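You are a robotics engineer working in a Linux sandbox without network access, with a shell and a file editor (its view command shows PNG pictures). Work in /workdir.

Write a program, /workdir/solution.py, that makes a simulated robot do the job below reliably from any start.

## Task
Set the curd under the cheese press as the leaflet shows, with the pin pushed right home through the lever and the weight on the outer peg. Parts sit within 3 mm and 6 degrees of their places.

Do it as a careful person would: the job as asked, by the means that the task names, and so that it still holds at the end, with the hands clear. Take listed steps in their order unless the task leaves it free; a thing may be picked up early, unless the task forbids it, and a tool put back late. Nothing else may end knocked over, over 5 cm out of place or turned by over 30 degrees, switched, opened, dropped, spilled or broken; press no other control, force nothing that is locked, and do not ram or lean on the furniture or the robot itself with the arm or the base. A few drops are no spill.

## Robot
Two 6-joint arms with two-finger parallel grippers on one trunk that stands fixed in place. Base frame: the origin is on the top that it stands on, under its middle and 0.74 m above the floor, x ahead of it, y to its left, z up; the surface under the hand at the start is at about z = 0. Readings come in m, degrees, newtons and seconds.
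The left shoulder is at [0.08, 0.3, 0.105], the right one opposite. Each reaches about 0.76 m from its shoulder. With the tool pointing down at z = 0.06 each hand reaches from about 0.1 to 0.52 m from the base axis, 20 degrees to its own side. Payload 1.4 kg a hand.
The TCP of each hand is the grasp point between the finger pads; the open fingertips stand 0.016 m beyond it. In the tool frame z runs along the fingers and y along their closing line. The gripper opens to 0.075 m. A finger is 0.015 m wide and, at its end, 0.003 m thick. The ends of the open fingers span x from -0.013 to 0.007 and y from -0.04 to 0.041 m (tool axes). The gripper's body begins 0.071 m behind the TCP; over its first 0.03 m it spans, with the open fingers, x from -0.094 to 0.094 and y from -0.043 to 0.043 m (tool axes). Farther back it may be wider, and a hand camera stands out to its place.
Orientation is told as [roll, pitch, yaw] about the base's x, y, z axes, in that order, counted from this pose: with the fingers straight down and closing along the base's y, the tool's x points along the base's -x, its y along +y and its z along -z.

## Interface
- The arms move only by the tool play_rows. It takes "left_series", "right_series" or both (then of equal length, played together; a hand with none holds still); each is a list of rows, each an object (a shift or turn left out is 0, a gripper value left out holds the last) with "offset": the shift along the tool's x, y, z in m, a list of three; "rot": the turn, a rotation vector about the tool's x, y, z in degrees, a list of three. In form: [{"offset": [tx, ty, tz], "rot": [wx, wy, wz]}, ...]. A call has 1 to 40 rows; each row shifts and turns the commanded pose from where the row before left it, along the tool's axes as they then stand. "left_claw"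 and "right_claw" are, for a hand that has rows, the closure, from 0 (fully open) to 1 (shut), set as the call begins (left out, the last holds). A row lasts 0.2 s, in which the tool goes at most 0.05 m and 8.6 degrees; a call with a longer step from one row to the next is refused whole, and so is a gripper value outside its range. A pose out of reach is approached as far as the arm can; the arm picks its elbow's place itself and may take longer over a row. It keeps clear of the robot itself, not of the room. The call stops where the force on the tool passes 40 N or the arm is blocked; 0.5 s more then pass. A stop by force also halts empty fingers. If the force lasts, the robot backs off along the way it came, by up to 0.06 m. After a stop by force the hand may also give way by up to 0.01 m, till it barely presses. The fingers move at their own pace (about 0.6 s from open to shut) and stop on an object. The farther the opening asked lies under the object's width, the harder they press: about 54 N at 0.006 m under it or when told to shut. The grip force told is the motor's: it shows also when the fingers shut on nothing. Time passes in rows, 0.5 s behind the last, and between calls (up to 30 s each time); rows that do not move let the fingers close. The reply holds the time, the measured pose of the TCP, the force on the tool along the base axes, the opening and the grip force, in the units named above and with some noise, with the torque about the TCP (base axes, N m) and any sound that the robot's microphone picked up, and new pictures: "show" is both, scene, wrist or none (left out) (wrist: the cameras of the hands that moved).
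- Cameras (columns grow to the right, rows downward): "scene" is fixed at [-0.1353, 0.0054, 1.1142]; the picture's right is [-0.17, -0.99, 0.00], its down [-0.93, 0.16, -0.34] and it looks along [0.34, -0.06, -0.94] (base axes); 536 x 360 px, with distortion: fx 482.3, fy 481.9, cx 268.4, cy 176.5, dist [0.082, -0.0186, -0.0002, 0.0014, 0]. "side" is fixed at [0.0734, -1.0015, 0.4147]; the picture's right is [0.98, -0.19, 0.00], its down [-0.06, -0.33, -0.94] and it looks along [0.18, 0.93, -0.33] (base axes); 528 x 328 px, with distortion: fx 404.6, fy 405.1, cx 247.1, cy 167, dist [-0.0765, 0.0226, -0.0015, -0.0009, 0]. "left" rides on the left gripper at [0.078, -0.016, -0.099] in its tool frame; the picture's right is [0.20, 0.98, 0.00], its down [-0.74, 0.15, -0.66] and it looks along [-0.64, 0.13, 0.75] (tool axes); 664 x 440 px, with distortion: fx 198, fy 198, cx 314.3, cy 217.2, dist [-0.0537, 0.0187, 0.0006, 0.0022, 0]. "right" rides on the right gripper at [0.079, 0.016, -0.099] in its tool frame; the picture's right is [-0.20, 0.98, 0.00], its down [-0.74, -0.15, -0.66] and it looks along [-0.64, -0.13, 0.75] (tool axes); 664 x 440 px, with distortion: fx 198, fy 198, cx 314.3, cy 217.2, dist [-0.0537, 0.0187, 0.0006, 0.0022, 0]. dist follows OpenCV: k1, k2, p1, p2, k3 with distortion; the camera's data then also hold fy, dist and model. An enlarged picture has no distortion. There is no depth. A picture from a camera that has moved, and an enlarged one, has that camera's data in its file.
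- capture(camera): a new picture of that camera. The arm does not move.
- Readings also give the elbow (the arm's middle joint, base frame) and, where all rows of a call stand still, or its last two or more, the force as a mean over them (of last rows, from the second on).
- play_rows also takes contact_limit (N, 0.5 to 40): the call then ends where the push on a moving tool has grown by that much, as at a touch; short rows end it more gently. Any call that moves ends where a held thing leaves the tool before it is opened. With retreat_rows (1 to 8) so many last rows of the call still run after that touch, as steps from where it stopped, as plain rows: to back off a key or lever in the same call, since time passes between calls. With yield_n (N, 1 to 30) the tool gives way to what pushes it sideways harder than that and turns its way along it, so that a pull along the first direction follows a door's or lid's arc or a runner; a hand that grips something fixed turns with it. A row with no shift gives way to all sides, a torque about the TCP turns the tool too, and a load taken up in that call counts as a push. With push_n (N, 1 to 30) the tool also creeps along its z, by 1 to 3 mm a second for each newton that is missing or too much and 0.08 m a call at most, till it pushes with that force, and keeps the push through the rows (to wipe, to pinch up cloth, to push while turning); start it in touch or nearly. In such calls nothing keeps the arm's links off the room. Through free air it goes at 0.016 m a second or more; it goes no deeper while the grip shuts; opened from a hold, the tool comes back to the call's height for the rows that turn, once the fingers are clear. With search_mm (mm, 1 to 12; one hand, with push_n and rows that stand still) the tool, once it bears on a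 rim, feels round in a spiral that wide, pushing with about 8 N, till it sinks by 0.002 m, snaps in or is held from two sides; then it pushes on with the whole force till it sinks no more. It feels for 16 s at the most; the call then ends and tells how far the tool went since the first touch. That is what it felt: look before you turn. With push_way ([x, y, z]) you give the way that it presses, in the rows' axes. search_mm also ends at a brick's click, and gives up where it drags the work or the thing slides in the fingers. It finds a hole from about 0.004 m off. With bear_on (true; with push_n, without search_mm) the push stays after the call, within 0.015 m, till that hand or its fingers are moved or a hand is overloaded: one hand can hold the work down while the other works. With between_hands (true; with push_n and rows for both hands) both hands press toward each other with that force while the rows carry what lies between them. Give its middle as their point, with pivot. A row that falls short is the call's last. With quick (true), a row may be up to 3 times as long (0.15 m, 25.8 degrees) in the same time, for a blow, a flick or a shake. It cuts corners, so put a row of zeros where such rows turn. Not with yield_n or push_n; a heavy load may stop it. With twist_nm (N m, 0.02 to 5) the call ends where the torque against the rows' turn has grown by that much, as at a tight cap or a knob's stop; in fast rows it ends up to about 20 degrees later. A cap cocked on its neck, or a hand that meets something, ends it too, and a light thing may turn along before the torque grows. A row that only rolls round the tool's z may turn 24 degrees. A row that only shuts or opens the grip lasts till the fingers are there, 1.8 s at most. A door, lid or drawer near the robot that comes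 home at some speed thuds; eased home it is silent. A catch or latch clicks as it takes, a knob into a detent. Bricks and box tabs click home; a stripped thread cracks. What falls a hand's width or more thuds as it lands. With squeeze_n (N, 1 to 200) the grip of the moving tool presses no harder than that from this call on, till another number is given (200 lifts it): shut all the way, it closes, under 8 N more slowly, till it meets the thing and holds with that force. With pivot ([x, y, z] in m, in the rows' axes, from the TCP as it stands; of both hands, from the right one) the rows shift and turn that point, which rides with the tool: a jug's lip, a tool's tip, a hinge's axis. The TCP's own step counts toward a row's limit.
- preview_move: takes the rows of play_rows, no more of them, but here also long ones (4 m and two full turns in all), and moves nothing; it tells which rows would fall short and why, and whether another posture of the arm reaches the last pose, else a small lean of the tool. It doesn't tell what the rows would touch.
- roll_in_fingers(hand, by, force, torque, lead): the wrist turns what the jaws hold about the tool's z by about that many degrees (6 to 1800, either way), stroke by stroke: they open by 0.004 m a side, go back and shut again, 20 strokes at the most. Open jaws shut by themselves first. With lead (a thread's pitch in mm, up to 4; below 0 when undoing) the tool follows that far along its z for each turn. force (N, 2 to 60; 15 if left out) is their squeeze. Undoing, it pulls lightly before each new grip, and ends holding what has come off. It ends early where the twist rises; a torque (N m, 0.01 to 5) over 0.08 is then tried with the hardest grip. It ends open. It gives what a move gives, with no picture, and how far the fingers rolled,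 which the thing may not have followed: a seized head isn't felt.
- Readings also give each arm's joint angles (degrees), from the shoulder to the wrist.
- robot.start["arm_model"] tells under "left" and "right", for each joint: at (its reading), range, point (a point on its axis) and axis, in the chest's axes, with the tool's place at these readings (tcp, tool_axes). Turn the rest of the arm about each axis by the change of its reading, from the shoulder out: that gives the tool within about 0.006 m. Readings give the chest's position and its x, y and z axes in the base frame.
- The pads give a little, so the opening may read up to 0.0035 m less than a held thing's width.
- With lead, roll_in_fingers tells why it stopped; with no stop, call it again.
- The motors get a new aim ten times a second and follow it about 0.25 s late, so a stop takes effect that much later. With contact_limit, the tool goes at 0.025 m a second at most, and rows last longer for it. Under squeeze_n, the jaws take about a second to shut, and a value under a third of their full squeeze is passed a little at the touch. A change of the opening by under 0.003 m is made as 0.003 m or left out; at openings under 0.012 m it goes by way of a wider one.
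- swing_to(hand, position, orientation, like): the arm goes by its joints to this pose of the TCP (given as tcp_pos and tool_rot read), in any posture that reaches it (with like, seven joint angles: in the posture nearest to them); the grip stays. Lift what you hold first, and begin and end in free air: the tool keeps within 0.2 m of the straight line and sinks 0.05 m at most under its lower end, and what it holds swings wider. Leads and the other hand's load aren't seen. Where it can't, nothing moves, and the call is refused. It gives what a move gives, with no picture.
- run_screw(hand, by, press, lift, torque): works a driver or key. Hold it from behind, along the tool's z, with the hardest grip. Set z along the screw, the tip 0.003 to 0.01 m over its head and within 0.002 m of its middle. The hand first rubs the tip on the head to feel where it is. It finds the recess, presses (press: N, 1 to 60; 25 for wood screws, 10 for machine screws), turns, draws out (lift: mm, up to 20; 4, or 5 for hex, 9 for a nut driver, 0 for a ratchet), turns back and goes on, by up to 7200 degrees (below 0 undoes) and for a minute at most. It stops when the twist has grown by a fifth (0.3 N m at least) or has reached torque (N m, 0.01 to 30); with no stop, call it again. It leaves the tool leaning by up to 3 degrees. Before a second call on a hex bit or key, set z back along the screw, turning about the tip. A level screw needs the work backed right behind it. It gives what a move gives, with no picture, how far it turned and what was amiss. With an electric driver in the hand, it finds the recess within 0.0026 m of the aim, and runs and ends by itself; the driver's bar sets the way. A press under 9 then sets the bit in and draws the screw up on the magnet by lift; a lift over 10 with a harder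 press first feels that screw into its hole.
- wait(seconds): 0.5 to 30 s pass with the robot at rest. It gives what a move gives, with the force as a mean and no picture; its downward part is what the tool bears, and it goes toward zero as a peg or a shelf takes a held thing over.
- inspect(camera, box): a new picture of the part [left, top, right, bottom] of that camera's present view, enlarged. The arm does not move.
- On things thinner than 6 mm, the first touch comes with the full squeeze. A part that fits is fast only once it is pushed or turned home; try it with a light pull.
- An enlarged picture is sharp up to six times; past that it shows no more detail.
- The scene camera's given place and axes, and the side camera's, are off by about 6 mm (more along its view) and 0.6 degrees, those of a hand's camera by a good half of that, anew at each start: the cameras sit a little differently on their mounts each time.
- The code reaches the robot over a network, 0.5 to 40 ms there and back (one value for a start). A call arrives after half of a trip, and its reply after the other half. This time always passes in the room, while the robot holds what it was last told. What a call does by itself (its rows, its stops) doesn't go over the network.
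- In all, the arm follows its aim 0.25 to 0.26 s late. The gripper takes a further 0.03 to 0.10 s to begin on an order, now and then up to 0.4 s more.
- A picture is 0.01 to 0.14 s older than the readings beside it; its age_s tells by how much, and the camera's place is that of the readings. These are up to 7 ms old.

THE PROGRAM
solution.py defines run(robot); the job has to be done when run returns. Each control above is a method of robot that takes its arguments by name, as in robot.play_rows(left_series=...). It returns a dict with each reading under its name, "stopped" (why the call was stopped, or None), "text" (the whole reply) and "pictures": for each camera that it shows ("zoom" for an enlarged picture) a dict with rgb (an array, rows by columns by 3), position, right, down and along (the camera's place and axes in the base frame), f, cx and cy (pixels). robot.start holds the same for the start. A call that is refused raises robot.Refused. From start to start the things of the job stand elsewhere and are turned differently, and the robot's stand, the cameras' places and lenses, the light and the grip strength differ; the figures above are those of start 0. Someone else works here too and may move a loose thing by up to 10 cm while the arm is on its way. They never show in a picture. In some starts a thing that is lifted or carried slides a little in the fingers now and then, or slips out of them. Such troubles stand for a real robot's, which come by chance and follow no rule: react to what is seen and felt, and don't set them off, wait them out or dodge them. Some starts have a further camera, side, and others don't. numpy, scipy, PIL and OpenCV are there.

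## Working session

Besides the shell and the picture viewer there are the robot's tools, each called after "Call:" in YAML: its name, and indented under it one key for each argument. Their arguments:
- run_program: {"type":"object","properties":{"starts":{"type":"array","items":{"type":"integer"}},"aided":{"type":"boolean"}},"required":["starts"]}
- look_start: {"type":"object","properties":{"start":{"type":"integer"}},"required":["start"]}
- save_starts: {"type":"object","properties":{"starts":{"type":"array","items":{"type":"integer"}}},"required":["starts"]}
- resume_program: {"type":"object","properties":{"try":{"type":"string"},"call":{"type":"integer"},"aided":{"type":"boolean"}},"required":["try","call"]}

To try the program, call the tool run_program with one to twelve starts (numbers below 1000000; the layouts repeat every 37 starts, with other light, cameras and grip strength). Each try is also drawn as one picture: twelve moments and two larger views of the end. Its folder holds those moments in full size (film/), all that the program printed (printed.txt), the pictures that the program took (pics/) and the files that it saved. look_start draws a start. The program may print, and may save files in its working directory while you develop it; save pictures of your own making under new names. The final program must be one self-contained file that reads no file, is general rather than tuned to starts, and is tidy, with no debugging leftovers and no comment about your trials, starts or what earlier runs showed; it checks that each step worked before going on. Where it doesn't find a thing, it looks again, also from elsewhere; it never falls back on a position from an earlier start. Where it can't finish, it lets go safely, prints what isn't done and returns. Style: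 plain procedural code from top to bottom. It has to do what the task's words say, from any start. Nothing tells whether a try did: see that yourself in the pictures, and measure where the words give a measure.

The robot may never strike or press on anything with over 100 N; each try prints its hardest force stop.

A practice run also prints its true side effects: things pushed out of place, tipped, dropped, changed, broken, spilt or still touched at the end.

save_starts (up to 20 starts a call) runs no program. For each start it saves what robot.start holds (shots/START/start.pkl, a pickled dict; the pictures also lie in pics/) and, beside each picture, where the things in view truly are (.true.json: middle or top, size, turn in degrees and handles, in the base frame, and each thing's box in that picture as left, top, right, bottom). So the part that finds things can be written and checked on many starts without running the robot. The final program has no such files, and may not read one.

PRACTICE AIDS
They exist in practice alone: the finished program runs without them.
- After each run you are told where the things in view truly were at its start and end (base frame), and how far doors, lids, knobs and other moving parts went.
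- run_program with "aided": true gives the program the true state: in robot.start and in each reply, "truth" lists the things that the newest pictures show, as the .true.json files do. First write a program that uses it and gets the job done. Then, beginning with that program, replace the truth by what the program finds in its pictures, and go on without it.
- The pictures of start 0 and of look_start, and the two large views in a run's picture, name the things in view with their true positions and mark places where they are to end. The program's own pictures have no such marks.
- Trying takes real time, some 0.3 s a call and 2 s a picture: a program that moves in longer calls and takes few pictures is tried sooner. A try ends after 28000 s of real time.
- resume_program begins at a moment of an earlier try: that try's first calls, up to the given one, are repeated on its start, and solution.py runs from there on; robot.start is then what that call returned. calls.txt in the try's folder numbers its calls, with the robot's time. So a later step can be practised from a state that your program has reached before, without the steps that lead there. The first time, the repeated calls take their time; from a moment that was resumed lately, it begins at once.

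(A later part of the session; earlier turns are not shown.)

Call:
run_program:
  starts: [222,223,224,225,226,227,228,229,230,231,232,233]
  aided: true

```text
start 222: the program ran to its end; ended at 545 s after 449 calls; force stops 0; side effects: none; picture: runs/061_start222/film.png
truly, at the start (base frame, m): whey dish middle [0.366, 0.279, 0.011], turned 107.0 degrees; cheese mould middle [0.405, -0.037, 0.035], turned 160.0 degrees; cheese curd middle [0.247, 0.169, 0.031], turned 98.0 degrees; wooden follower middle [0.09, -0.454, 0.018], turned 125.0 degrees; push rod middle [0.137, -0.185, 0.022], turned -126.0 degrees; press lever middle [0.446, -0.326, 0.035], turned -69.0 degrees; pivot pin middle [0.318, -0.195, 0.01], turned -40.0 degrees; iron weight middle [0.284, -0.349, 0.023], turned -163.0 degrees; lever rest middle [0.447, -0.328, 0.007], turned -69.0 degrees; pin rest middle [0.3, -0.275, 0.014], turned -90.0 degrees; rod rest middle [0.205, -0.365, 0.01], turned -90.0 degrees; curd slate middle [0.208, 0.183, 0.004], turned -63.0 degrees; ripening cheese middle [0.6, -0.415, 0.034], turned -90.0 degrees; leaflet middle [0.589, 0.1, 0.133], turned -85.0 degrees; ripening cheese middle [0.6, -0.49, 0.034], turned -90.0 degrees; ripening slats middle [0.6, -0.49, 0.007], turned -90.0 degrees
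truly, at the end (base frame, m): whey dish middle [0.249, -0.035, 0.031], turned 62.0 degrees; cheese mould middle [0.25, -0.034, 0.059], turned -156.0 degrees; cheese curd middle [0.249, -0.034, 0.048], turned 143.0 degrees; wooden follower middle [0.25, -0.034, 0.09], turned -26.0 degrees; push rod middle [0.25, -0.034, 0.116], turned -81.0 degrees; press lever middle [0.25, -0.053, 0.158], turned -90.0 degrees; pivot pin middle [0.242, 0.055, 0.15], turned -89.0 degrees; iron weight middle [0.25, -0.157, 0.182], turned -88.0 degrees
The curd is under the press.

start 223: the program ran to its end; ended at 493 s after 398 calls; force stops 0; side effects: none; picture: runs/061_start223/film.png
truly, at the start (base frame, m): whey dish middle [0.131, 0.133, 0.011], turned 6.0 degrees; cheese mould middle [0.154, -0.115, 0.035], turned -61.0 degrees; cheese curd middle [0.209, 0.368, 0.029], turned -110.0 degrees; wooden follower middle [0.158, -0.308, 0.018], turned 152.0 degrees; push rod middle [0.172, -0.003, 0.022], turned 17.0 degrees; press lever middle [0.461, -0.301, 0.035], turned -83.0 degrees; pivot pin middle [0.327, -0.314, 0.01], turned -24.0 degrees; iron weight middle [0.359, -0.448, 0.023], turned 143.0 degrees; lever rest middle [0.461, -0.304, 0.007], turned -83.0 degrees; pin rest middle [0.35, -0.225, 0.014], turned -90.0 degrees; rod rest middle [0.255, -0.315, 0.01], turned -90.0 degrees; curd slate middle [0.262, 0.363, 0.004], turned -90.0 degrees; ripening cheese middle [0.65, -0.365, 0.034], turned -90.0 degrees; ripening cheese middle [0.65, -0.44, 0.034], turned -90.0 degrees; ripening slats middle [0.65, -0.44, 0.007], turned -90.0 degrees; leaflet middle [0.612, 0.062, 0.133], turned -87.0 degrees
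truly, at the end (base frame, m): whey dish middle [0.3, 0.015, 0.031], turned 4.0 degrees; cheese mould middle [0.299, 0.015, 0.059], turned 103.0 degrees; cheese curd middle [0.301, 0.016, 0.048], turned 94.0 degrees; wooden follower middle [0.299, 0.014, 0.09], turned 166.0 degrees; push rod middle [0.3, 0.014, 0.116], turned -13.0 degrees; press lever middle [0.3, -0.003, 0.158], turned -90.0 degrees; pivot pin middle [0.292, 0.105, 0.15], turned -90.0 degrees; iron weight middle [0.3, -0.107, 0.182], turned -143.0 degrees
The curd is under the press.

start 224: the program ran to its end; ended at 589 s after 481 calls; force stops 0; side effects: none; picture: runs/061_start224/film.png
truly, at the start (base frame, m): whey dish middle [0.396, 0.253, 0.011], turned 70.0 degrees; cheese mould middle [0.346, 0.131, 0.035], turned 158.0 degrees; cheese curd middle [0.092, 0.104, 0.024], turned -61.0 degrees; wooden follower middle [0.152, -0.141, 0.018], turned 131.0 degrees; push rod middle [0.155, -0.489, 0.022], turned -29.0 degrees; press lever middle [0.556, -0.384, 0.026], turned 1.0 degrees; pivot pin middle [0.299, -0.32, 0.01], turned 1.0 degrees; iron weight middle [0.337, -0.528, 0.023], turned -130.0 degrees; pin rest middle [0.35, -0.325, 0.014], turned -90.0 degrees; curd slate middle [0.275, 0.245, 0.004], turned -90.0 degrees; lever rest middle [0.479, -0.417, 0.007], turned -84.0 degrees; rod rest middle [0.255, -0.415, 0.01], turned -90.0 degrees; leaflet middle [0.575, -0.065, 0.133], turned -101.0 degrees; ripening cheese middle [0.65, -0.465, 0.034], turned -90.0 degrees; ripening cheese middle [0.65, -0.54, 0.034], turned -90.0 degrees; ripening slats middle [0.65, -0.54, 0.007], turned -90.0 degrees
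truly, at the end (base frame, m): whey dish middle [0.3, -0.085, 0.031], turned 82.0 degrees; cheese mould middle [0.3, -0.085, 0.059], turned -82.0 degrees; cheese curd middle [0.3, -0.084, 0.048], turned -124.0 degrees; wooden follower middle [0.301, -0.085, 0.09], turned 100.0 degrees; press lever middle [0.3, -0.103, 0.158], turned -90.0 degrees; pivot pin middle [0.292, 0.005, 0.15], turned -90.0 degrees; iron weight middle [0.3, -0.207, 0.182], turned -71.0 degrees
The curd is under the press.

start 225: the program ran to its end; ended at 515 s after 419 calls; force stops 0; side effects: none; picture: runs/061_start225/film.png
truly, at the start (base frame, m): whey dish middle [0.412, 0.277, 0.011], turned -5.0 degrees; cheese mould middle [0.465, 0.023, 0.035], turned -73.0 degrees; cheese curd middle [0.132, 0.15, 0.024], turned -3.0 degrees; wooden follower middle [0.168, 0.011, 0.018], turned 17.0 degrees; push rod middle [0.133, -0.08, 0.022], turned 125.0 degrees; press lever middle [0.473, -0.23, 0.033], turned 96.0 degrees; pivot pin middle [0.427, -0.357, 0.015], turned -121.0 degrees; iron weight middle [0.17, -0.244, 0.023], turned -17.0 degrees; lever rest middle [0.454, -0.287, 0.007], turned -84.0 degrees; pin rest middle [0.35, -0.175, 0.014], turned -90.0 degrees; rod rest middle [0.255, -0.265, 0.01], turned -90.0 degrees; curd slate middle [0.275, 0.395, 0.004], turned -90.0 degrees; ripening cheese middle [0.65, -0.315, 0.034], turned -90.0 degrees; ripening cheese middle [0.65, -0.39, 0.034], turned -90.0 degrees; leaflet middle [0.64, 0.135, 0.133], turned -86.0 degrees; ripening slats middle [0.65, -0.39, 0.007], turned -90.0 degrees
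truly, at the end (base frame, m): whey dish middle [0.3, 0.065, 0.031], turned -54.0 degrees; cheese mould middle [0.301, 0.066, 0.059], turned -70.0 degrees; cheese curd middle [0.3, 0.065, 0.048], turned -18.0 degrees; wooden follower middle [0.301, 0.065, 0.09], turned 17.0 degrees; push rod middle [0.301, 0.065, 0.116], turned 140.0 degrees; press lever middle [0.3, 0.047, 0.158], turned -90.0 degrees; pivot pin middle [0.292, 0.155, 0.15], turned -90.0 degrees; iron weight middle [0.302, -0.057, 0.182], turned 50.0 degrees
The curd is under the press.

start 226: the program ran to its end; ended at 842 s after 562 calls; force stops 0; side effects: none; picture: runs/061_start226/film.png
truly, at the start (base frame, m): whey dish middle [0.434, -0.104, 0.011], turned -94.0 degrees; cheese mould middle [0.384, 0.162, 0.035], turned -169.0 degrees; cheese curd middle [0.303, 0.336, 0.024], turned 34.0 degrees; wooden follower middle [0.333, -0.422, 0.018], turned -57.0 degrees; push rod middle [0.568, -0.278, 0.022], turned 160.0 degrees; press lever middle [0.45, -0.419, 0.035], turned -97.0 degrees; pivot pin middle [0.365, -0.261, 0.01], turned 57.0 degrees; iron weight middle [0.208, -0.301, 0.023], turned 106.0 degrees; pin rest middle [0.35, -0.325, 0.014], turned -90.0 degrees; lever rest middle [0.45, -0.421, 0.007], turned -97.0 degrees; curd slate middle [0.275, 0.245, 0.004], turned -90.0 degrees; rod rest middle [0.255, -0.415, 0.01], turned -90.0 degrees; ripening cheese middle [0.65, -0.465, 0.034], turned -90.0 degrees; ripening cheese middle [0.65, -0.54, 0.034], turned -90.0 degrees; leaflet middle [0.647, 0.026, 0.133], turned -89.0 degrees; ripening slats middle [0.65, -0.54, 0.007], turned -90.0 degrees
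truly, at the end (base frame, m): whey dish middle [0.3, -0.085, 0.031], turned -52.0 degrees; cheese mould middle [0.3, -0.084, 0.059], turned -120.0 degrees; cheese curd middle [0.3, -0.086, 0.048], turned -8.0 degrees; wooden follower middle [0.299, -0.084, 0.09], turned 36.0 degrees; push rod middle [0.3, -0.084, 0.116], turned 163.0 degrees; press lever middle [0.3, -0.103, 0.158], turned -90.0 degrees; pivot pin middle [0.292, 0.005, 0.15], turned -90.0 degrees; iron weight middle [0.3, -0.206, 0.182], turned 48.0 degrees
Trouble: the curd is not where it was
The curd is under the press.

start 227: the program ran to its end; ended at 495 s after 400 calls; force stops 0; side effects: none; picture: runs/061_start227/film.png
truly, at the start (base frame, m): whey dish middle [0.402, 0.128, 0.011], turned 104.0 degrees; cheese mould middle [0.186, 0.069, 0.035], turned -93.0 degrees; cheese curd middle [0.133, 0.153, 0.024], turned -67.0 degrees; wooden follower middle [0.135, -0.182, 0.018], turned -136.0 degrees; push rod middle [0.229, -0.497, 0.022], turned 118.0 degrees; press lever middle [0.448, -0.444, 0.035], turned -89.0 degrees; pivot pin middle [0.382, -0.164, 0.008], turned -14.0 degrees; iron weight middle [0.331, -0.412, 0.023], turned -163.0 degrees; pin rest middle [0.35, -0.325, 0.014], turned -90.0 degrees; curd slate middle [0.275, 0.245, 0.004], turned -90.0 degrees; lever rest middle [0.448, -0.446, 0.007], turned -89.0 degrees; rod rest middle [0.255, -0.415, 0.01], turned -90.0 degrees; leaflet middle [0.623, -0.107, 0.133], turned -81.0 degrees; ripening cheese middle [0.65, -0.465, 0.034], turned -90.0 degrees; ripening cheese middle [0.65, -0.54, 0.034], turned -90.0 degrees; ripening slats middle [0.65, -0.54, 0.007], turned -90.0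 degrees
truly, at the end (base frame, m): whey dish middle [0.299, -0.085, 0.031], turned 148.0 degrees; cheese mould middle [0.3, -0.084, 0.059], turned -93.0 degrees; wooden follower middle [0.3, -0.085, 0.09], turned -1.0 degrees; push rod middle [0.3, -0.085, 0.116], turned -152.0 degrees; press lever middle [0.3, -0.103, 0.158], turned -90.0 degrees; pivot pin middle [0.292, 0.005, 0.15], turned 90.0 degrees; iron weight middle [0.301, -0.206, 0.182], turned -119.0 degrees
The curd is under the press.

start 228: the program ran to its end; ended at 585 s after 438 calls; force stops 0; side effects: none; picture: runs/061_start228/film.png
truly, at the start (base frame, m): whey dish middle [0.449, 0.037, 0.011], turned -89.0 degrees; cheese mould middle [0.13, 0.085, 0.035], turned 124.0 degrees; cheese curd middle [0.357, 0.29, 0.031], turned -113.0 degrees; wooden follower middle [0.128, -0.117, 0.018], turned 20.0 degrees; push rod middle [0.498, -0.229, 0.022], turned 50.0 degrees; press lever middle [0.426, -0.384, 0.035], turned -87.0 degrees; pivot pin middle [0.271, -0.228, 0.01], turned 117.0 degrees; iron weight middle [0.258, -0.461, 0.023], turned -45.0 degrees; curd slate middle [0.377, 0.308, 0.004], turned -119.0 degrees; pin rest middle [0.35, -0.275, 0.014], turned -90.0 degrees; lever rest middle [0.442, -0.398, 0.007], turned -83.0 degrees; rod rest middle [0.255, -0.365, 0.01], turned -90.0 degrees; ripening cheese middle [0.65, -0.415, 0.034], turned -90.0 degrees; ripening cheese middle [0.65, -0.49, 0.034], turned -90.0 degrees; ripening slats middle [0.65, -0.49, 0.007], turned -90.0 degrees; leaflet middle [0.643, 0.052, 0.133], turned -88.0 degrees
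truly, at the end (base frame, m): whey dish middle [0.3, -0.034, 0.031], turned -61.0 degrees; cheese mould middle [0.3, -0.034, 0.059], turned 81.0 degrees; cheese curd middle [0.298, -0.035, 0.048], turned -161.0 degrees; wooden follower middle [0.3, -0.034, 0.09], turned 63.0 degrees; push rod middle [0.301, -0.035, 0.116], turned 80.0 degrees; press lever middle [0.3, -0.053, 0.158], turned -90.0 degrees; pivot pin middle [0.292, 0.055, 0.15], turned -90.0 degrees; iron weight middle [0.301, -0.155, 0.182], turned 45.0 degrees
Trouble: the mould lies the other way round
Trouble: the mould lies the other way round
The curd is under the press.

start 229: the program ran to its end; ended at 843 s after 439 calls; force stops 0; side effects: none; picture: runs/061_start229/film.png
truly, at the start (base frame, m): whey dish middle [0.317, 0.12, 0.011], turned 165.0 degrees; cheese mould middle [0.147, -0.109, 0.035], turned -109.0 degrees; cheese curd middle [0.283, 0.307, 0.028], turned -4.0 degrees; wooden follower middle [0.262, -0.285, 0.018], turned -95.0 degrees; push rod middle [0.15, -0.243, 0.022], turned -91.0 degrees; press lever middle [0.544, -0.438, 0.021], turned -76.0 degrees; pivot pin middle [0.336, -0.377, 0.01], turned -83.0 degrees; iron weight middle [0.258, -0.499, 0.023], turned 30.0 degrees; pin rest middle [0.35, -0.325, 0.014], turned -90.0 degrees; curd slate middle [0.337, 0.283, 0.004], turned -101.0 degrees; lever rest middle [0.445, -0.4, 0.007], turned -90.0 degrees; rod rest middle [0.255, -0.415, 0.01], turned -90.0 degrees; leaflet middle [0.514, 0.059, 0.133], turned -88.0 degrees; ripening cheese middle [0.65, -0.465, 0.034], turned -90.0 degrees; ripening cheese middle [0.65, -0.54, 0.034], turned -90.0 degrees; ripening slats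 middle [0.65, -0.54, 0.007], turned -90.0 degrees
truly, at the end (base frame, m): whey dish middle [0.301, -0.085, 0.031], turned -122.0 degrees; cheese mould middle [0.301, -0.084, 0.059], turned -139.0 degrees; cheese curd middle [0.301, -0.082, 0.048], turned -49.0 degrees; wooden follower middle [0.301, -0.084, 0.09], turned -63.0 degrees; push rod middle [-0.004, -0.056, 0.01], turned 71.0 degrees; press lever middle [0.544, -0.438, 0.021], turned -76.0 degrees; pivot pin middle [0.336, -0.377, 0.01], turned -83.0 degrees; iron weight middle [0.258, -0.499, 0.023], turned 30.0 degrees
Trouble: the rod does not sit right
Trouble: the rod is not where it was
Trouble: the rod is not where it was
Trouble: the rod is not where it was
Trouble: row 1 steps farther than a row can; nothing moved
Trouble: row 1 steps farther than a row can; nothing moved
Trouble: row 1 steps farther than a row can; nothing moved
Trouble: row 1 steps farther than a row can; nothing moved
Trouble: row 1 steps farther than a row can; nothing moved
Trouble: row 1 steps farther than a row can; nothing moved
Trouble: row 1 steps farther than a row can; nothing moved
Trouble: row 1 steps farther than a row can; nothing moved
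Trouble: row 1 steps farther than a row can; nothing moved
Trouble: row 1 steps farther than a row can; nothing moved
Trouble: row 1 steps farther than a row can; nothing moved
Trouble: row 1 steps farther than a row can; nothing moved
Trouble: row 1 steps farther than a row can; nothing moved
Trouble: row 1 steps farther than a row can; nothing moved
Trouble: row 1 steps farther than a row can; nothing moved
Trouble: row 1 steps farther than a row can; nothing moved
Trouble: row 1 steps farther than a row can; nothing moved
Trouble: row 1 steps farther than a row can; nothing moved
Trouble: row 1 steps farther than a row can; nothing moved
Trouble: row 1 steps farther than a row can; nothing moved
Not done: lever, pin, weight

start 230: the program ran to its end; ended at 592 s after 477 calls; force stops 0; side effects: none; picture: runs/061_start230/film.png
truly, at the start (base frame, m): whey dish middle [0.425, 0.091, 0.011], turned 168.0 degrees; cheese mould middle [0.361, 0.232, 0.035], turned 133.0 degrees; cheese curd middle [0.252, 0.223, 0.024], turned 126.0 degrees; wooden follower middle [0.314, -0.404, 0.018], turned -28.0 degrees; push rod middle [0.416, -0.127, 0.022], turned -67.0 degrees; press lever middle [0.445, -0.297, 0.035], turned -90.0 degrees; pivot pin middle [0.289, -0.217, 0.01], turned 177.0 degrees; iron weight middle [0.328, -0.315, 0.023], turned -113.0 degrees; lever rest middle [0.445, -0.3, 0.007], turned -90.0 degrees; curd slate middle [0.275, 0.345, 0.004], turned -90.0 degrees; rod rest middle [0.255, -0.315, 0.01], turned -90.0 degrees; pin rest middle [0.247, -0.223, 0.014], turned -99.0 degrees; ripening cheese middle [0.65, -0.365, 0.034], turned -90.0 degrees; ripening cheese middle [0.65, -0.44, 0.034], turned -90.0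 degrees; ripening slats middle [0.65, -0.44, 0.007], turned -90.0 degrees; leaflet middle [0.63, 0.08, 0.133], turned -87.0 degrees
truly, at the end (base frame, m): whey dish middle [0.301, 0.016, 0.031], turned 110.0 degrees; cheese mould middle [0.301, 0.015, 0.059], turned -122.0 degrees; cheese curd middle [0.301, 0.014, 0.048], turned 141.0 degrees; wooden follower middle [0.3, 0.016, 0.09], turned 76.0 degrees; push rod middle [0.299, 0.016, 0.116], turned -52.0 degrees; press lever middle [0.3, -0.003, 0.158], turned -90.0 degrees; pivot pin middle [0.292, 0.105, 0.15], turned 90.0 degrees; iron weight middle [0.3, -0.106, 0.182], turned -67.0 degrees
Trouble: stopped in row 5 (right hand): the held thing left the tool; the commanded pose is now the measured one
The curd is under the press.

start 231: the program ran to its end; ended at 419 s after 169 calls; force stops 0; side effects: none; picture: runs/061_start231/film.png
truly, at the start (base frame, m): whey dish middle [0.396, 0.17, 0.011], turned 93.0 degrees; cheese mould middle [0.184, 0.279, 0.035], turned -178.0 degrees; cheese curd middle [0.104, 0.079, 0.024], turned -152.0 degrees; wooden follower middle [0.03, -0.167, 0.018], turned -53.0 degrees; push rod middle [0.139, -0.096, 0.022], turned 160.0 degrees; press lever middle [0.442, -0.062, 0.021], turned -87.0 degrees; pivot pin middle [0.332, -0.103, 0.01], turned 147.0 degrees; iron weight middle [0.32, -0.293, 0.023], turned -57.0 degrees; lever rest middle [0.402, -0.179, 0.007], turned -92.0 degrees; pin rest middle [0.3, -0.175, 0.014], turned -90.0 degrees; ripening cheese middle [0.6, -0.315, 0.034], turned -90.0 degrees; rod rest middle [0.205, -0.265, 0.01], turned -90.0 degrees; curd slate middle [0.225, 0.395, 0.004], turned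 -90.0 degrees; ripening cheese middle [0.6, -0.39, 0.034], turned -90.0 degrees; ripening slats middle [0.6, -0.39, 0.007], turned -90.0 degrees; ripening cheese middle [0.6, -0.465, 0.034], turned -90.0 degrees
truly, at the end (base frame, m): whey dish middle [0.25, 0.066, 0.031], turned -24.0 degrees; cheese mould middle [0.182, 0.275, 0.035], turned 178.0 degrees; cheese curd middle [0.104, 0.079, 0.024], turned -152.0 degrees; wooden follower middle [0.03, -0.167, 0.018], turned -53.0 degrees; push rod middle [0.139, -0.096, 0.022], turned 160.0 degrees; press lever middle [0.442, -0.062, 0.021], turned -87.0 degrees; pivot pin middle [0.332, -0.103, 0.01], turned 147.0 degrees; iron weight middle [0.32, -0.293, 0.023], turned -57.0 degrees
Trouble: the left arm has no free way
Trouble: the left arm has no free way
Trouble: the left arm has no free way
Trouble: the left arm has no free way
Trouble: the left arm has no free way
Trouble: the left arm has no free way
Trouble: the left arm has no free way
Trouble: the left arm has no free way
Trouble: the left arm has no free way
Trouble: the left arm has no free way
Trouble: the left arm has no free way
Trouble: the left arm has no free way
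Trouble: the left arm has no free way
Trouble: the left arm has no free way
Trouble: the left arm has no free way
Trouble: the left arm has no free way
Trouble: the left arm has no free way
Not done: mould, curd, follower, rod, lever, pin, weight

start 232: the program ran to its end; ended at 494 s after 410 calls; force stops 0; side effects: none; picture: runs/061_start232/film.png
truly, at the start (base frame, m): whey dish middle [0.386, 0.235, 0.011], turned -48.0 degrees; cheese mould middle [0.201, 0.292, 0.035], turned 176.0 degrees; cheese curd middle [0.139, 0.162, 0.024], turned 64.0 degrees; wooden follower middle [0.274, -0.394, 0.018], turned 128.0 degrees; push rod middle [0.464, -0.233, 0.022], turned -162.0 degrees; press lever middle [0.389, -0.268, 0.035], turned -92.0 degrees; pivot pin middle [0.359, -0.056, 0.01], turned -31.0 degrees; iron weight middle [0.292, -0.246, 0.023], turned 28.0 degrees; lever rest middle [0.389, -0.271, 0.007], turned -92.0 degrees; pin rest middle [0.3, -0.175, 0.014], turned -90.0 degrees; ripening cheese middle [0.6, -0.315, 0.034], turned -90.0 degrees; rod rest middle [0.205, -0.265, 0.01], turned -90.0 degrees; curd slate middle [0.225, 0.395, 0.004], turned -90.0 degrees; ripening cheese middle [0.6, -0.39, 0.034], turned -90.0 degrees; ripening slats middle [0.6, -0.39, 0.007], turned -90.0 degrees; leaflet middle [0.575, 0.093, 0.133], turned -90.0 degrees
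truly, at the end (base frame, m): whey dish middle [0.25, 0.065, 0.031], turned -66.0 degrees; cheese mould middle [0.25, 0.065, 0.059], turned -78.0 degrees; cheese curd middle [0.25, 0.063, 0.048], turned 34.0 degrees; wooden follower middle [0.25, 0.064, 0.09], turned -143.0 degrees; push rod middle [0.25, 0.064, 0.116], turned -103.0 degrees; press lever middle [0.25, 0.047, 0.158], turned -90.0 degrees; pivot pin middle [0.242, 0.155, 0.15], turned -90.0 degrees; iron weight middle [0.251, -0.057, 0.182], turned 43.0 degrees
The curd is under the press.

start 233: the program ran to its end; ended at 548 s after 450 calls; force stops 0; side effects: none; picture: runs/061_start233/film.png
truly, at the start (base frame, m): whey dish middle [0.43, 0.085, 0.011], turned 9.0 degrees; cheese mould middle [0.162, 0.027, 0.035], turned 35.0 degrees; cheese curd middle [0.222, 0.285, 0.028], turned -64.0 degrees; wooden follower middle [0.434, -0.155, 0.018], turned -39.0 degrees; press lever middle [0.476, -0.415, 0.035], turned -87.0 degrees; pivot pin middle [0.283, -0.252, 0.01], turned -93.0 degrees; iron weight middle [0.335, -0.438, 0.023], turned -47.0 degrees; pin rest middle [0.35, -0.325, 0.014], turned -90.0 degrees; lever rest middle [0.476, -0.417, 0.007], turned -87.0 degrees; curd slate middle [0.262, 0.24, 0.004], turned -109.0 degrees; rod rest middle [0.255, -0.415, 0.01], turned -90.0 degrees; ripening cheese middle [0.65, -0.465, 0.034], turned -90.0 degrees; leaflet middle [0.629, -0.034, 0.133], turned -90.0 degrees; ripening cheese middle [0.65, -0.54, 0.034], turned -90.0 degrees; ripening slats middle [0.65, -0.54, 0.007], turned -90.0 degrees; ripening cheese middle [0.65, -0.615, 0.034], turned -90.0 degrees
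truly, at the end (base frame, m): whey dish middle [0.3, -0.085, 0.031], turned -21.0 degrees; cheese mould middle [0.3, -0.085, 0.059], turned 37.0 degrees; cheese curd middle [0.298, -0.085, 0.048], turned -118.0 degrees; wooden follower middle [0.3, -0.085, 0.09], turned -9.0 degrees; push rod middle [0.3, -0.085, 0.116], turned -22.0 degrees; press lever middle [0.3, -0.103, 0.158], turned -90.0 degrees; pivot pin middle [0.292, 0.005, 0.15], turned -90.0 degrees; iron weight middle [0.3, -0.207, 0.182], turned -2.0 degrees
The curd is under the press.
```

```bash
cd /workdir; wc -l src/*.py; ls runs | tail -15; cd dev; cat lg.sh; cat ed.py
```

```text
   152 src/a_core.py
   286 src/b_shapes.py
   172 src/c_vision.py
   142 src/d_arms.py
   208 src/e_motion.py
   242 src/f_search.py
   130 src/g_survey.py
   360 src/h_hand.py
   269 src/i_plan.py
   406 src/j_steps.py
    30 src/y_debug.py
  2397 total
060_start94
060_start95
060_start96
061_start222
061_start223
061_start224
061_start225
061_start226
061_start227
061_start228
061_start229
061_start230
061_start231
061_start232
061_start233
#!/bin/bash
# lg.sh START from-pattern nlines [extra exclude]
d=$(ls -d /workdir/runs/*_start$1 | tail -1); grep -v "misfit\|^calibrate\|^press\|^checkpoint${4:+\\|$4}" $d/log.txt | sed -n "/$2/,\$p" | tr -s ' ' | tr '\n' '|' | sed 's/|\[v\([0-9]*\)_[a-z_ ]*\]/ v\1/g' | tr '|' '\n' | cut -c1-150 | head -${3:-60}
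def sub(f,a,b,n=1):
    f='/workdir/src/'+f; s=open(f).read(); assert s.count(a)>=1,(f,a); open(f,'w').write(s.replace(a,b) if n==0 else s.replace(a,b,n))
def put(f,name,text):
    """replace top-level def name (up to the next top-level statement) by text"""
    import re
    f='/workdir/src/'+f; s=open(f).read(); a=s.index('\ndef '+name+'(')+1
    m=re.search(r'\n\n\n(?=\S)|\n*\Z',s[a:]); open(f,'w').write(s[:a]+text.strip('\n')+s[a+m.start():] if text.strip() else s[:a]+s[a+m.end():])
```

```bash
cd /workdir; grep -v ripening runs/061_start229/log.txt | cut -c1-220 | awk 'NR>0' | grep -n -i -E "rod|farther" | head -80
```

```text
5:TRUE push rod [150, -243, 22] 0
12:TRUE rod rest [255, -415, 10] 0
15:survey {'leaflet': 0.91, 'cheeses': 0.76, 'dish': 0.73, 'curd': 0.91, 'lever': 0.74, 'follower': 0.8, 'pin': 0.7, 'slate': 0.72, 'weight': 0.9, 'mould': 0.84, 'pin rest': 0.64, 'rod rest': 0.85, 'lever rest': 0.86, 'rod'
286:===== rod
287:choose rod [4.86 4.74] 6.36 right None
288:checkpoint 228 rod
290:look rod 0.99 [-3.3 -1.3 -0.2 -0.6 -0.9  0. ] [ 146.4 -243.5   22.2]
291:[v059_look_rod]
294:look rod 0.93 [ 0.1 -0.1 -0.3 -0.7 -0.5 -0. ] [ 146.3 -243.4   21.9]
295:[v060_look_rod]
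299:closed rod 0.0229 [-0.   1.6  1.   0.3  0.1 -0.2]
300:TRUE push rod [150, -243, 60] 3
301:[v061_grip_rod]
302:[v062_gripw_rod]
303:grip rod 0.68 0.64 [-2.  -0.4  1.7  0.  -8.   0. ] 0.0229
305:TRUE push rod [302, -86, 171] 8
306:[v063_grip_rod]
307:grip rod 0.8 0.8 [-0.5 -0.2  0.7  0.1 -1.   0. ] 0.0229
308:TRUE push rod [302, -88, 146] 10
313:[v066_grip_rod]
314:[v067_gripw_rod]
315:grip rod 0.72 0.7 [-0.3 -0.3  0.4 -0.   0.3 -0. ] 0.0229
316:TRUE push rod [303, -86, 141] 10
317:TRUE push rod [303, -87, 139] 10
318:TRUE push rod [303, -85, 140] 10
319:TRUE push rod [303, -86, 140] 10
320:TRUE push rod [302, -87, 139] 9
324:TRUE push rod [305, -87, 127] 10
329:TRUE push rod [305, -87, 124] 10
335:[v068_grip_rod]
336:TRUE push rod [305, -87, 123] 10
337:[v069_gripw_rod]
338:grip rod 0.75 0.69 [-0.2  0.1  0.4  0.  -0.2  0. ] 0.0229
339:inside rod [0.5 1.9 0.4]
342:TRUE push rod [304, -86, 123] 10
346:TRUE push rod [304, -87, 123] 10
350:TRUE push rod [5, -58, 10] 83
351:TRUE push rod [-4, -56, 10] 83
354:placed rod False 0.26 [ 2.9 -1.1 14.3  0.4  9.5 -0. ]
355:[v071_on_rod]
358:placed rod False 0.28 [12.7  1.5 -6.   9.8 -8.8  0.1]
359:[v073_on_rod]
365:TROUBLE the rod does not sit right 
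368:placed rod False 0.29 [11.9  1.6 -6.9  8.9  0.5  0. ]
369:[v077_on_rod]
372:placed rod False 0.36 [-4.3 15.9  7.8  9.6  9.3 -0. ]
373:[v079_on_rod]
379:===== rod
381:  leaning rod 0.39 0.38
382:survey {'leaflet': 0.84, 'cheeses': 0.77, 'dish': 0.73, 'curd': 0.91, 'lever': 0.69, 'follower': 0.8, 'pin': 0.72, 'slate': 0.81, 'weight': 0.9, 'mould': 0.84, 'pin rest': 0.63, 'rod rest': 0.84, 'lever rest': 0.84, 'rod
384:choose rod [4.96 5.9 ] 7.4 right None
385:checkpoint 298 rod
387:look rod 0.08 [ -8.   11.5   0.9  10.3 -11.8  -0.1] [ 234.  -238.3   22.6]
388:[v083_look_rod]
389:  leaning rod 0.23 0.38
390:search near rod 0.38
391:[v084_wide_rod]
392:  leaning rod 0 0.34
393:closer rod 0.38 [ 349. -121.   41.]
394:[v085_closer_rod]
395:TROUBLE the rod is not where it was 
398:placed rod False 0.32 [-1.8 -3.6 13.9  9.8  0.2  0. ]
399:[v087_on_rod]
402:placed rod False 0.3 [ 6.1  4.1 14.5 -1.1  0.1  0. ]
403:[v089_on_rod]
409:===== rod
410:  leaning rod 0.36 0.39
411:survey {'leaflet': 0.67, 'cheeses': 0.7, 'dish': 0.73, 'curd': 0.91, 'lever': 0.68, 'follower': 0.8, 'pin': 0.73, 'slate': 0.79, 'weight': 0.91, 'mould': 0.84, 'pin rest': 0.62, 'rod rest': 0.84, 'lever rest': 0.83, 'rod
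417:  leaning rod 0.23 0.3
418:search near rod 0.3
419:[v093_wide_rod]
420:  leaning rod 0.35 0.33
421:search near rod 0.35
422:[v094_wide_rod]
423:  leaning rod 0.26 0.0
424:closer rod 0.37 [  59. -188.   10.]
425:[v095_closer_rod]
428:  leaning rod 0.3 0.33
429:search near rod 0.33
430:[v096_wide_rod]
```

```bash
cd /workdir; sed -n 284,366p runs/061_start229/log.txt | cut -c1-200; echo ....; sed -n '430,$p' runs/061_start229/log.txt | grep -v "^TRUE\|leaning" | cut -c1-160 | head -60; sed -n 215,275p runs/061_start229/calls.txt | cut -c1-220
```

```text
placed follower True 0.91 [ 0.5 -1.4  0.1 -0.2  0.   0. ]
[v058_on_follower]
seated follower [0.1 1.5 0.2]
===== rod
choose rod [4.86 4.74] 6.36 right None
checkpoint 228 rod
plan right 4.74 20 [  3. -12. 140.  69. -10.  35.] vetoes 0
look rod 0.99 [-3.3 -1.3 -0.2 -0.6 -0.9  0. ] [ 146.4 -243.5   22.2]
[v059_look_rod]
plan right 4.51 20 [  3. -13. 140.  69. -10.  34.] vetoes 0
settle [ 0.44  1.07 -1.15  0.08 -0.48  0.29] 1
look rod 0.93 [ 0.1 -0.1 -0.3 -0.7 -0.5 -0. ] [ 146.3 -243.4   21.9]
[v060_look_rod]
plan right 4.6 20 [  3. -13. 140.  69. -10.  34.] vetoes 0
settle [-0.4   0.56  0.07 -0.01  0.06 -0.08] 1
feel [-0.2  1.4  1.1  0.3  0.2 -0.6] [-0.2 -2.4  3.1]
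closed rod 0.0229 [-0.   1.6  1.   0.3  0.1 -0.2]
TRUE push rod [150, -243, 60] 3
[v061_grip_rod]
[v062_gripw_rod]
grip rod 0.68 0.64 [-2.  -0.4  1.7  0.  -8.   0. ] 0.0229
plan right 2.6 0 [  64.   -1.  110.   64.   28. -100.] vetoes 0
TRUE push rod [302, -86, 171] 8
[v063_grip_rod]
grip rod 0.8 0.8 [-0.5 -0.2  0.7  0.1 -1.   0. ] 0.0229
TRUE push rod [302, -88, 146] 10
press 0.85 [ 0.1  0.1  0.5  0.  -0.   0.1]
[v064_press]
host follower 0.83 [ 0.1  0.1 -0.  -0.   0.   0. ]
[v065_host_follower]
[v066_grip_rod]
[v067_gripw_rod]
grip rod 0.72 0.7 [-0.3 -0.3  0.4 -0.   0.3 -0. ] 0.0229
TRUE push rod [303, -86, 141] 10
TRUE push rod [303, -87, 139] 10
TRUE push rod [303, -85, 140] 10
TRUE push rod [303, -86, 140] 10
TRUE push rod [302, -87, 139] 9
settle [ 0.26  1.7   0.64 -0.15 -0.17  0.18] 4
TRUE cheese curd [301, -82, 47] 2
TRUE wooden follower [301, -85, 87] 2
TRUE push rod [305, -87, 127] 10
feel [-1.3  0.4 -4.8 -0.   0.7  0.1] [0.7 2.2 5.8]
TRUE cheese mould [301, -84, 59] 0
TRUE cheese curd [301, -82, 46] 2
TRUE wooden follower [301, -85, 85] 2
TRUE push rod [305, -87, 124] 10
feel [-1.8  0.4 -1.6  0.3  0.8  0.1] [-1.1 -0.8  5.4]
TRUE whey dish [301, -85, 31] 0
TRUE cheese curd [301, -82, 45] 1
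TRUE wooden follower [301, -85, 84] 1
feel [-1.5  0.2 -0.9  0.   0.6  0. ] [-2.1 -2.2  2.8]
[v068_grip_rod]
TRUE push rod [305, -87, 123] 10
[v069_gripw_rod]
grip rod 0.75 0.69 [-0.2  0.1  0.4  0.  -0.2  0. ] 0.0229
inside rod [0.5 1.9 0.4]
centre [-1.6  0.2 -0. ] [-2.1 -2.2  2.8]
TRUE wooden follower [301, -84, 84] 0
TRUE push rod [304, -86, 123] 10
centre [-0.1 -0.7 -0. ] [1.  1.8 4.7]
centre [-0.1 -0.7 -0. ] [0.7 1.4 5.4]
TRUE wooden follower [301, -85, 84] 0
TRUE push rod [304, -87, 123] 10
centred [ 0.2 -0.7] [2.1 2.7 6.6]
TRUE cheese curd [301, -82, 48] 0
TRUE wooden follower [301, -84, 90] 0
TRUE push rod [5, -58, 10] 83
TRUE push rod [-4, -56, 10] 83
press 0.85 [ 1.1 -0.9 -0.4  0.1  0.  -0.2]
[v070_press]
placed rod False 0.26 [ 2.9 -1.1 14.3  0.4  9.5 -0. ]
[v071_on_rod]
press 0.82 [ 1.  -0.6 -0.4 -0.1 -0.1 -0.2]
[v072_press]
placed rod False 0.28 [12.7  1.5 -6.   9.8 -8.8  0.1]
[v073_on_rod]
press 0.84 [ 0.1  0.5 -0.2  0.1 -0.   0. ]
[v074_press]
placed follower True 0.92 [ 0.8 -0.1 -0.3 -0.2 -0.6  0. ]
[v075_on_follower]
seated follower [-0.3  0.8  0.6]
TROUBLE the rod does not sit right 
....
search near rod 0.33
[v096_wide_rod]
closer rod 0.47 [376. 299.  36.]
[v097_closer_rod]
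choose rod [5.57 4.53] 7.07 left None
checkpoint 343 rod
plan left 5.57 15 [ 12.  -6. 129.  32.  31.  50.] vetoes 0
look rod 0.23 [  1.3 -10.8  15.4  -1.9 -13.8   1.1] [372.1 289.   49.9]
[v098_look_rod]
search near rod 0.35
[v099_wide_rod]
closer rod 0.4 [339. 330.  27.]
[v100_closer_rod]
TROUBLE the rod is not where it was 
press 0.89 [ 0.3  0.5 -0.   0.1 -0.1 -0.1]
[v101_press]
placed rod False 0.25 [-13.1   4.3   6.7  -1.3   0.4   0. ]
[v102_on_rod]
press 0.82 [-1.5  0.1 -0.   0.   0.1  0. ]
[v103_press]
placed rod False 0.21 [-11.7  -7.5   8.1  -0.3  -0.1  -0. ]
[v104_on_rod]
press 0.8 [-1.   0.3 -0.1  0.1  0.1 -0. ]
[v105_press]
placed follower True 0.94 [-0.1 -0.8  0.2 -0.3  0.1 -0. ]
[v106_on_follower]
seated follower [0.2 0.8 0.3]
===== rod
survey {'leaflet': 0.68, 'cheeses': 0.77, 'dish': 0.73, 'curd': 0.91, 'lever': 0.69, 'follower': 0.8, 'pin': 0.73, 'slate': 0.8, 'weight': 0.92, 'mould': 0.84, 
[v107_survey]
TEXT 371 play_rows ["right hand out of reach, approached as far as the arm can: row 8 (row 8: the arm can't take that pose from this posture; short by 0.028 m a
search near rod 0.35
[v108_wide_rod]
closer rod 0.38 [440.  80.  53.]
[v109_closer_rod]
search near rod 0.44
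[v110_wide_rod]
closer rod 0.37 [275.  44.  30.]
[v111_closer_rod]
TEXT 381 play_rows ["left hand out of reach, approached as far as the arm can: row 8 (row 8: the arm can't take that pose from this posture; short by 0.02 m and
search near rod 0.31
[v112_wide_rod]
closer rod 0.35 [554. 284.  18.]
[v113_closer_rod]
search near rod 0.36
[v114_wide_rod]
closer rod 0.32 [398. -71.  13.]
[v115_closer_rod]
search near rod 0.34
[v116_wide_rod]
closer rod 0.34 [ 444. -307.   13.]
[v117_closer_rod]
search near rod 0.5
[v118_wide_rod]
closer rod 0.53 [ 256. -416.   41.]
[v119_closer_rod]
choose rod [-inf 5.86] 7.36 right None
checkpoint 397 rod
plan right 5.86 16 [-38. -27. 140.  40. -16. -30.] vetoes 0
look rod 0.15 [ 2.6  8.6  6.8 -9.6  0.7 -1.8] [ 259.3 -403.4   47.2]
215 286.4 s play_rows
216 287.2 s play_rows
217 287.9 s play_rows
218 288.6 s play_rows
219 290.6 s play_rows
220 291.3 s play_rows
221 291.3 s inspect
222 292.6 s play_rows
223 293.5 s play_rows
224 294.6 s play_rows
225 296.4 s play_rows
226 298.2 s play_rows
227 298.2 s inspect
228 298.3 s inspect
229 301.4 s preview_move
230 301.4 s preview_move
231 305.4 s play_rows
232 305.4 s inspect
233 306.5 s preview_move
234 306.6 s preview_move
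235 307.7 s play_rows
236 307.7 s inspect
237 308.8 s preview_move
238 308.9 s preview_move
239 309.6 s play_rows
240 311.8 s play_rows
241 313.7 s play_rows
242 315.4 s play_rows
243 315.4 s inspect
244 315.6 s inspect
245 316.2 s preview_move
246 316.2 s preview_move
247 325.8 s play_rows
248 325.9 s inspect
249 327.1 s play_rows
250 327.1 s inspect
251 327.2 s inspect
252 327.2 s inspect
253 327.4 s inspect
254 328.7 s play_rows
255 329.5 s play_rows
256 330.2 s play_rows
257 331.0 s play_rows
258 331.7 s play_rows
259 333.2 s play_rows
260 334.2 s play_rows
261 335.0 s play_rows
262 335.0 s inspect
263 335.2 s inspect
264 336.7 s play_rows
265 337.4 s play_rows
266 338.2 s play_rows
267 339.3 s play_rows
268 341.1 s play_rows
269 345.9 s play_rows
270 345.9 s inspect
271 346.0 s inspect
272 349.3 s play_rows
273 349.3 s inspect
274 349.4 s inspect
275 351.7 s play_rows
```

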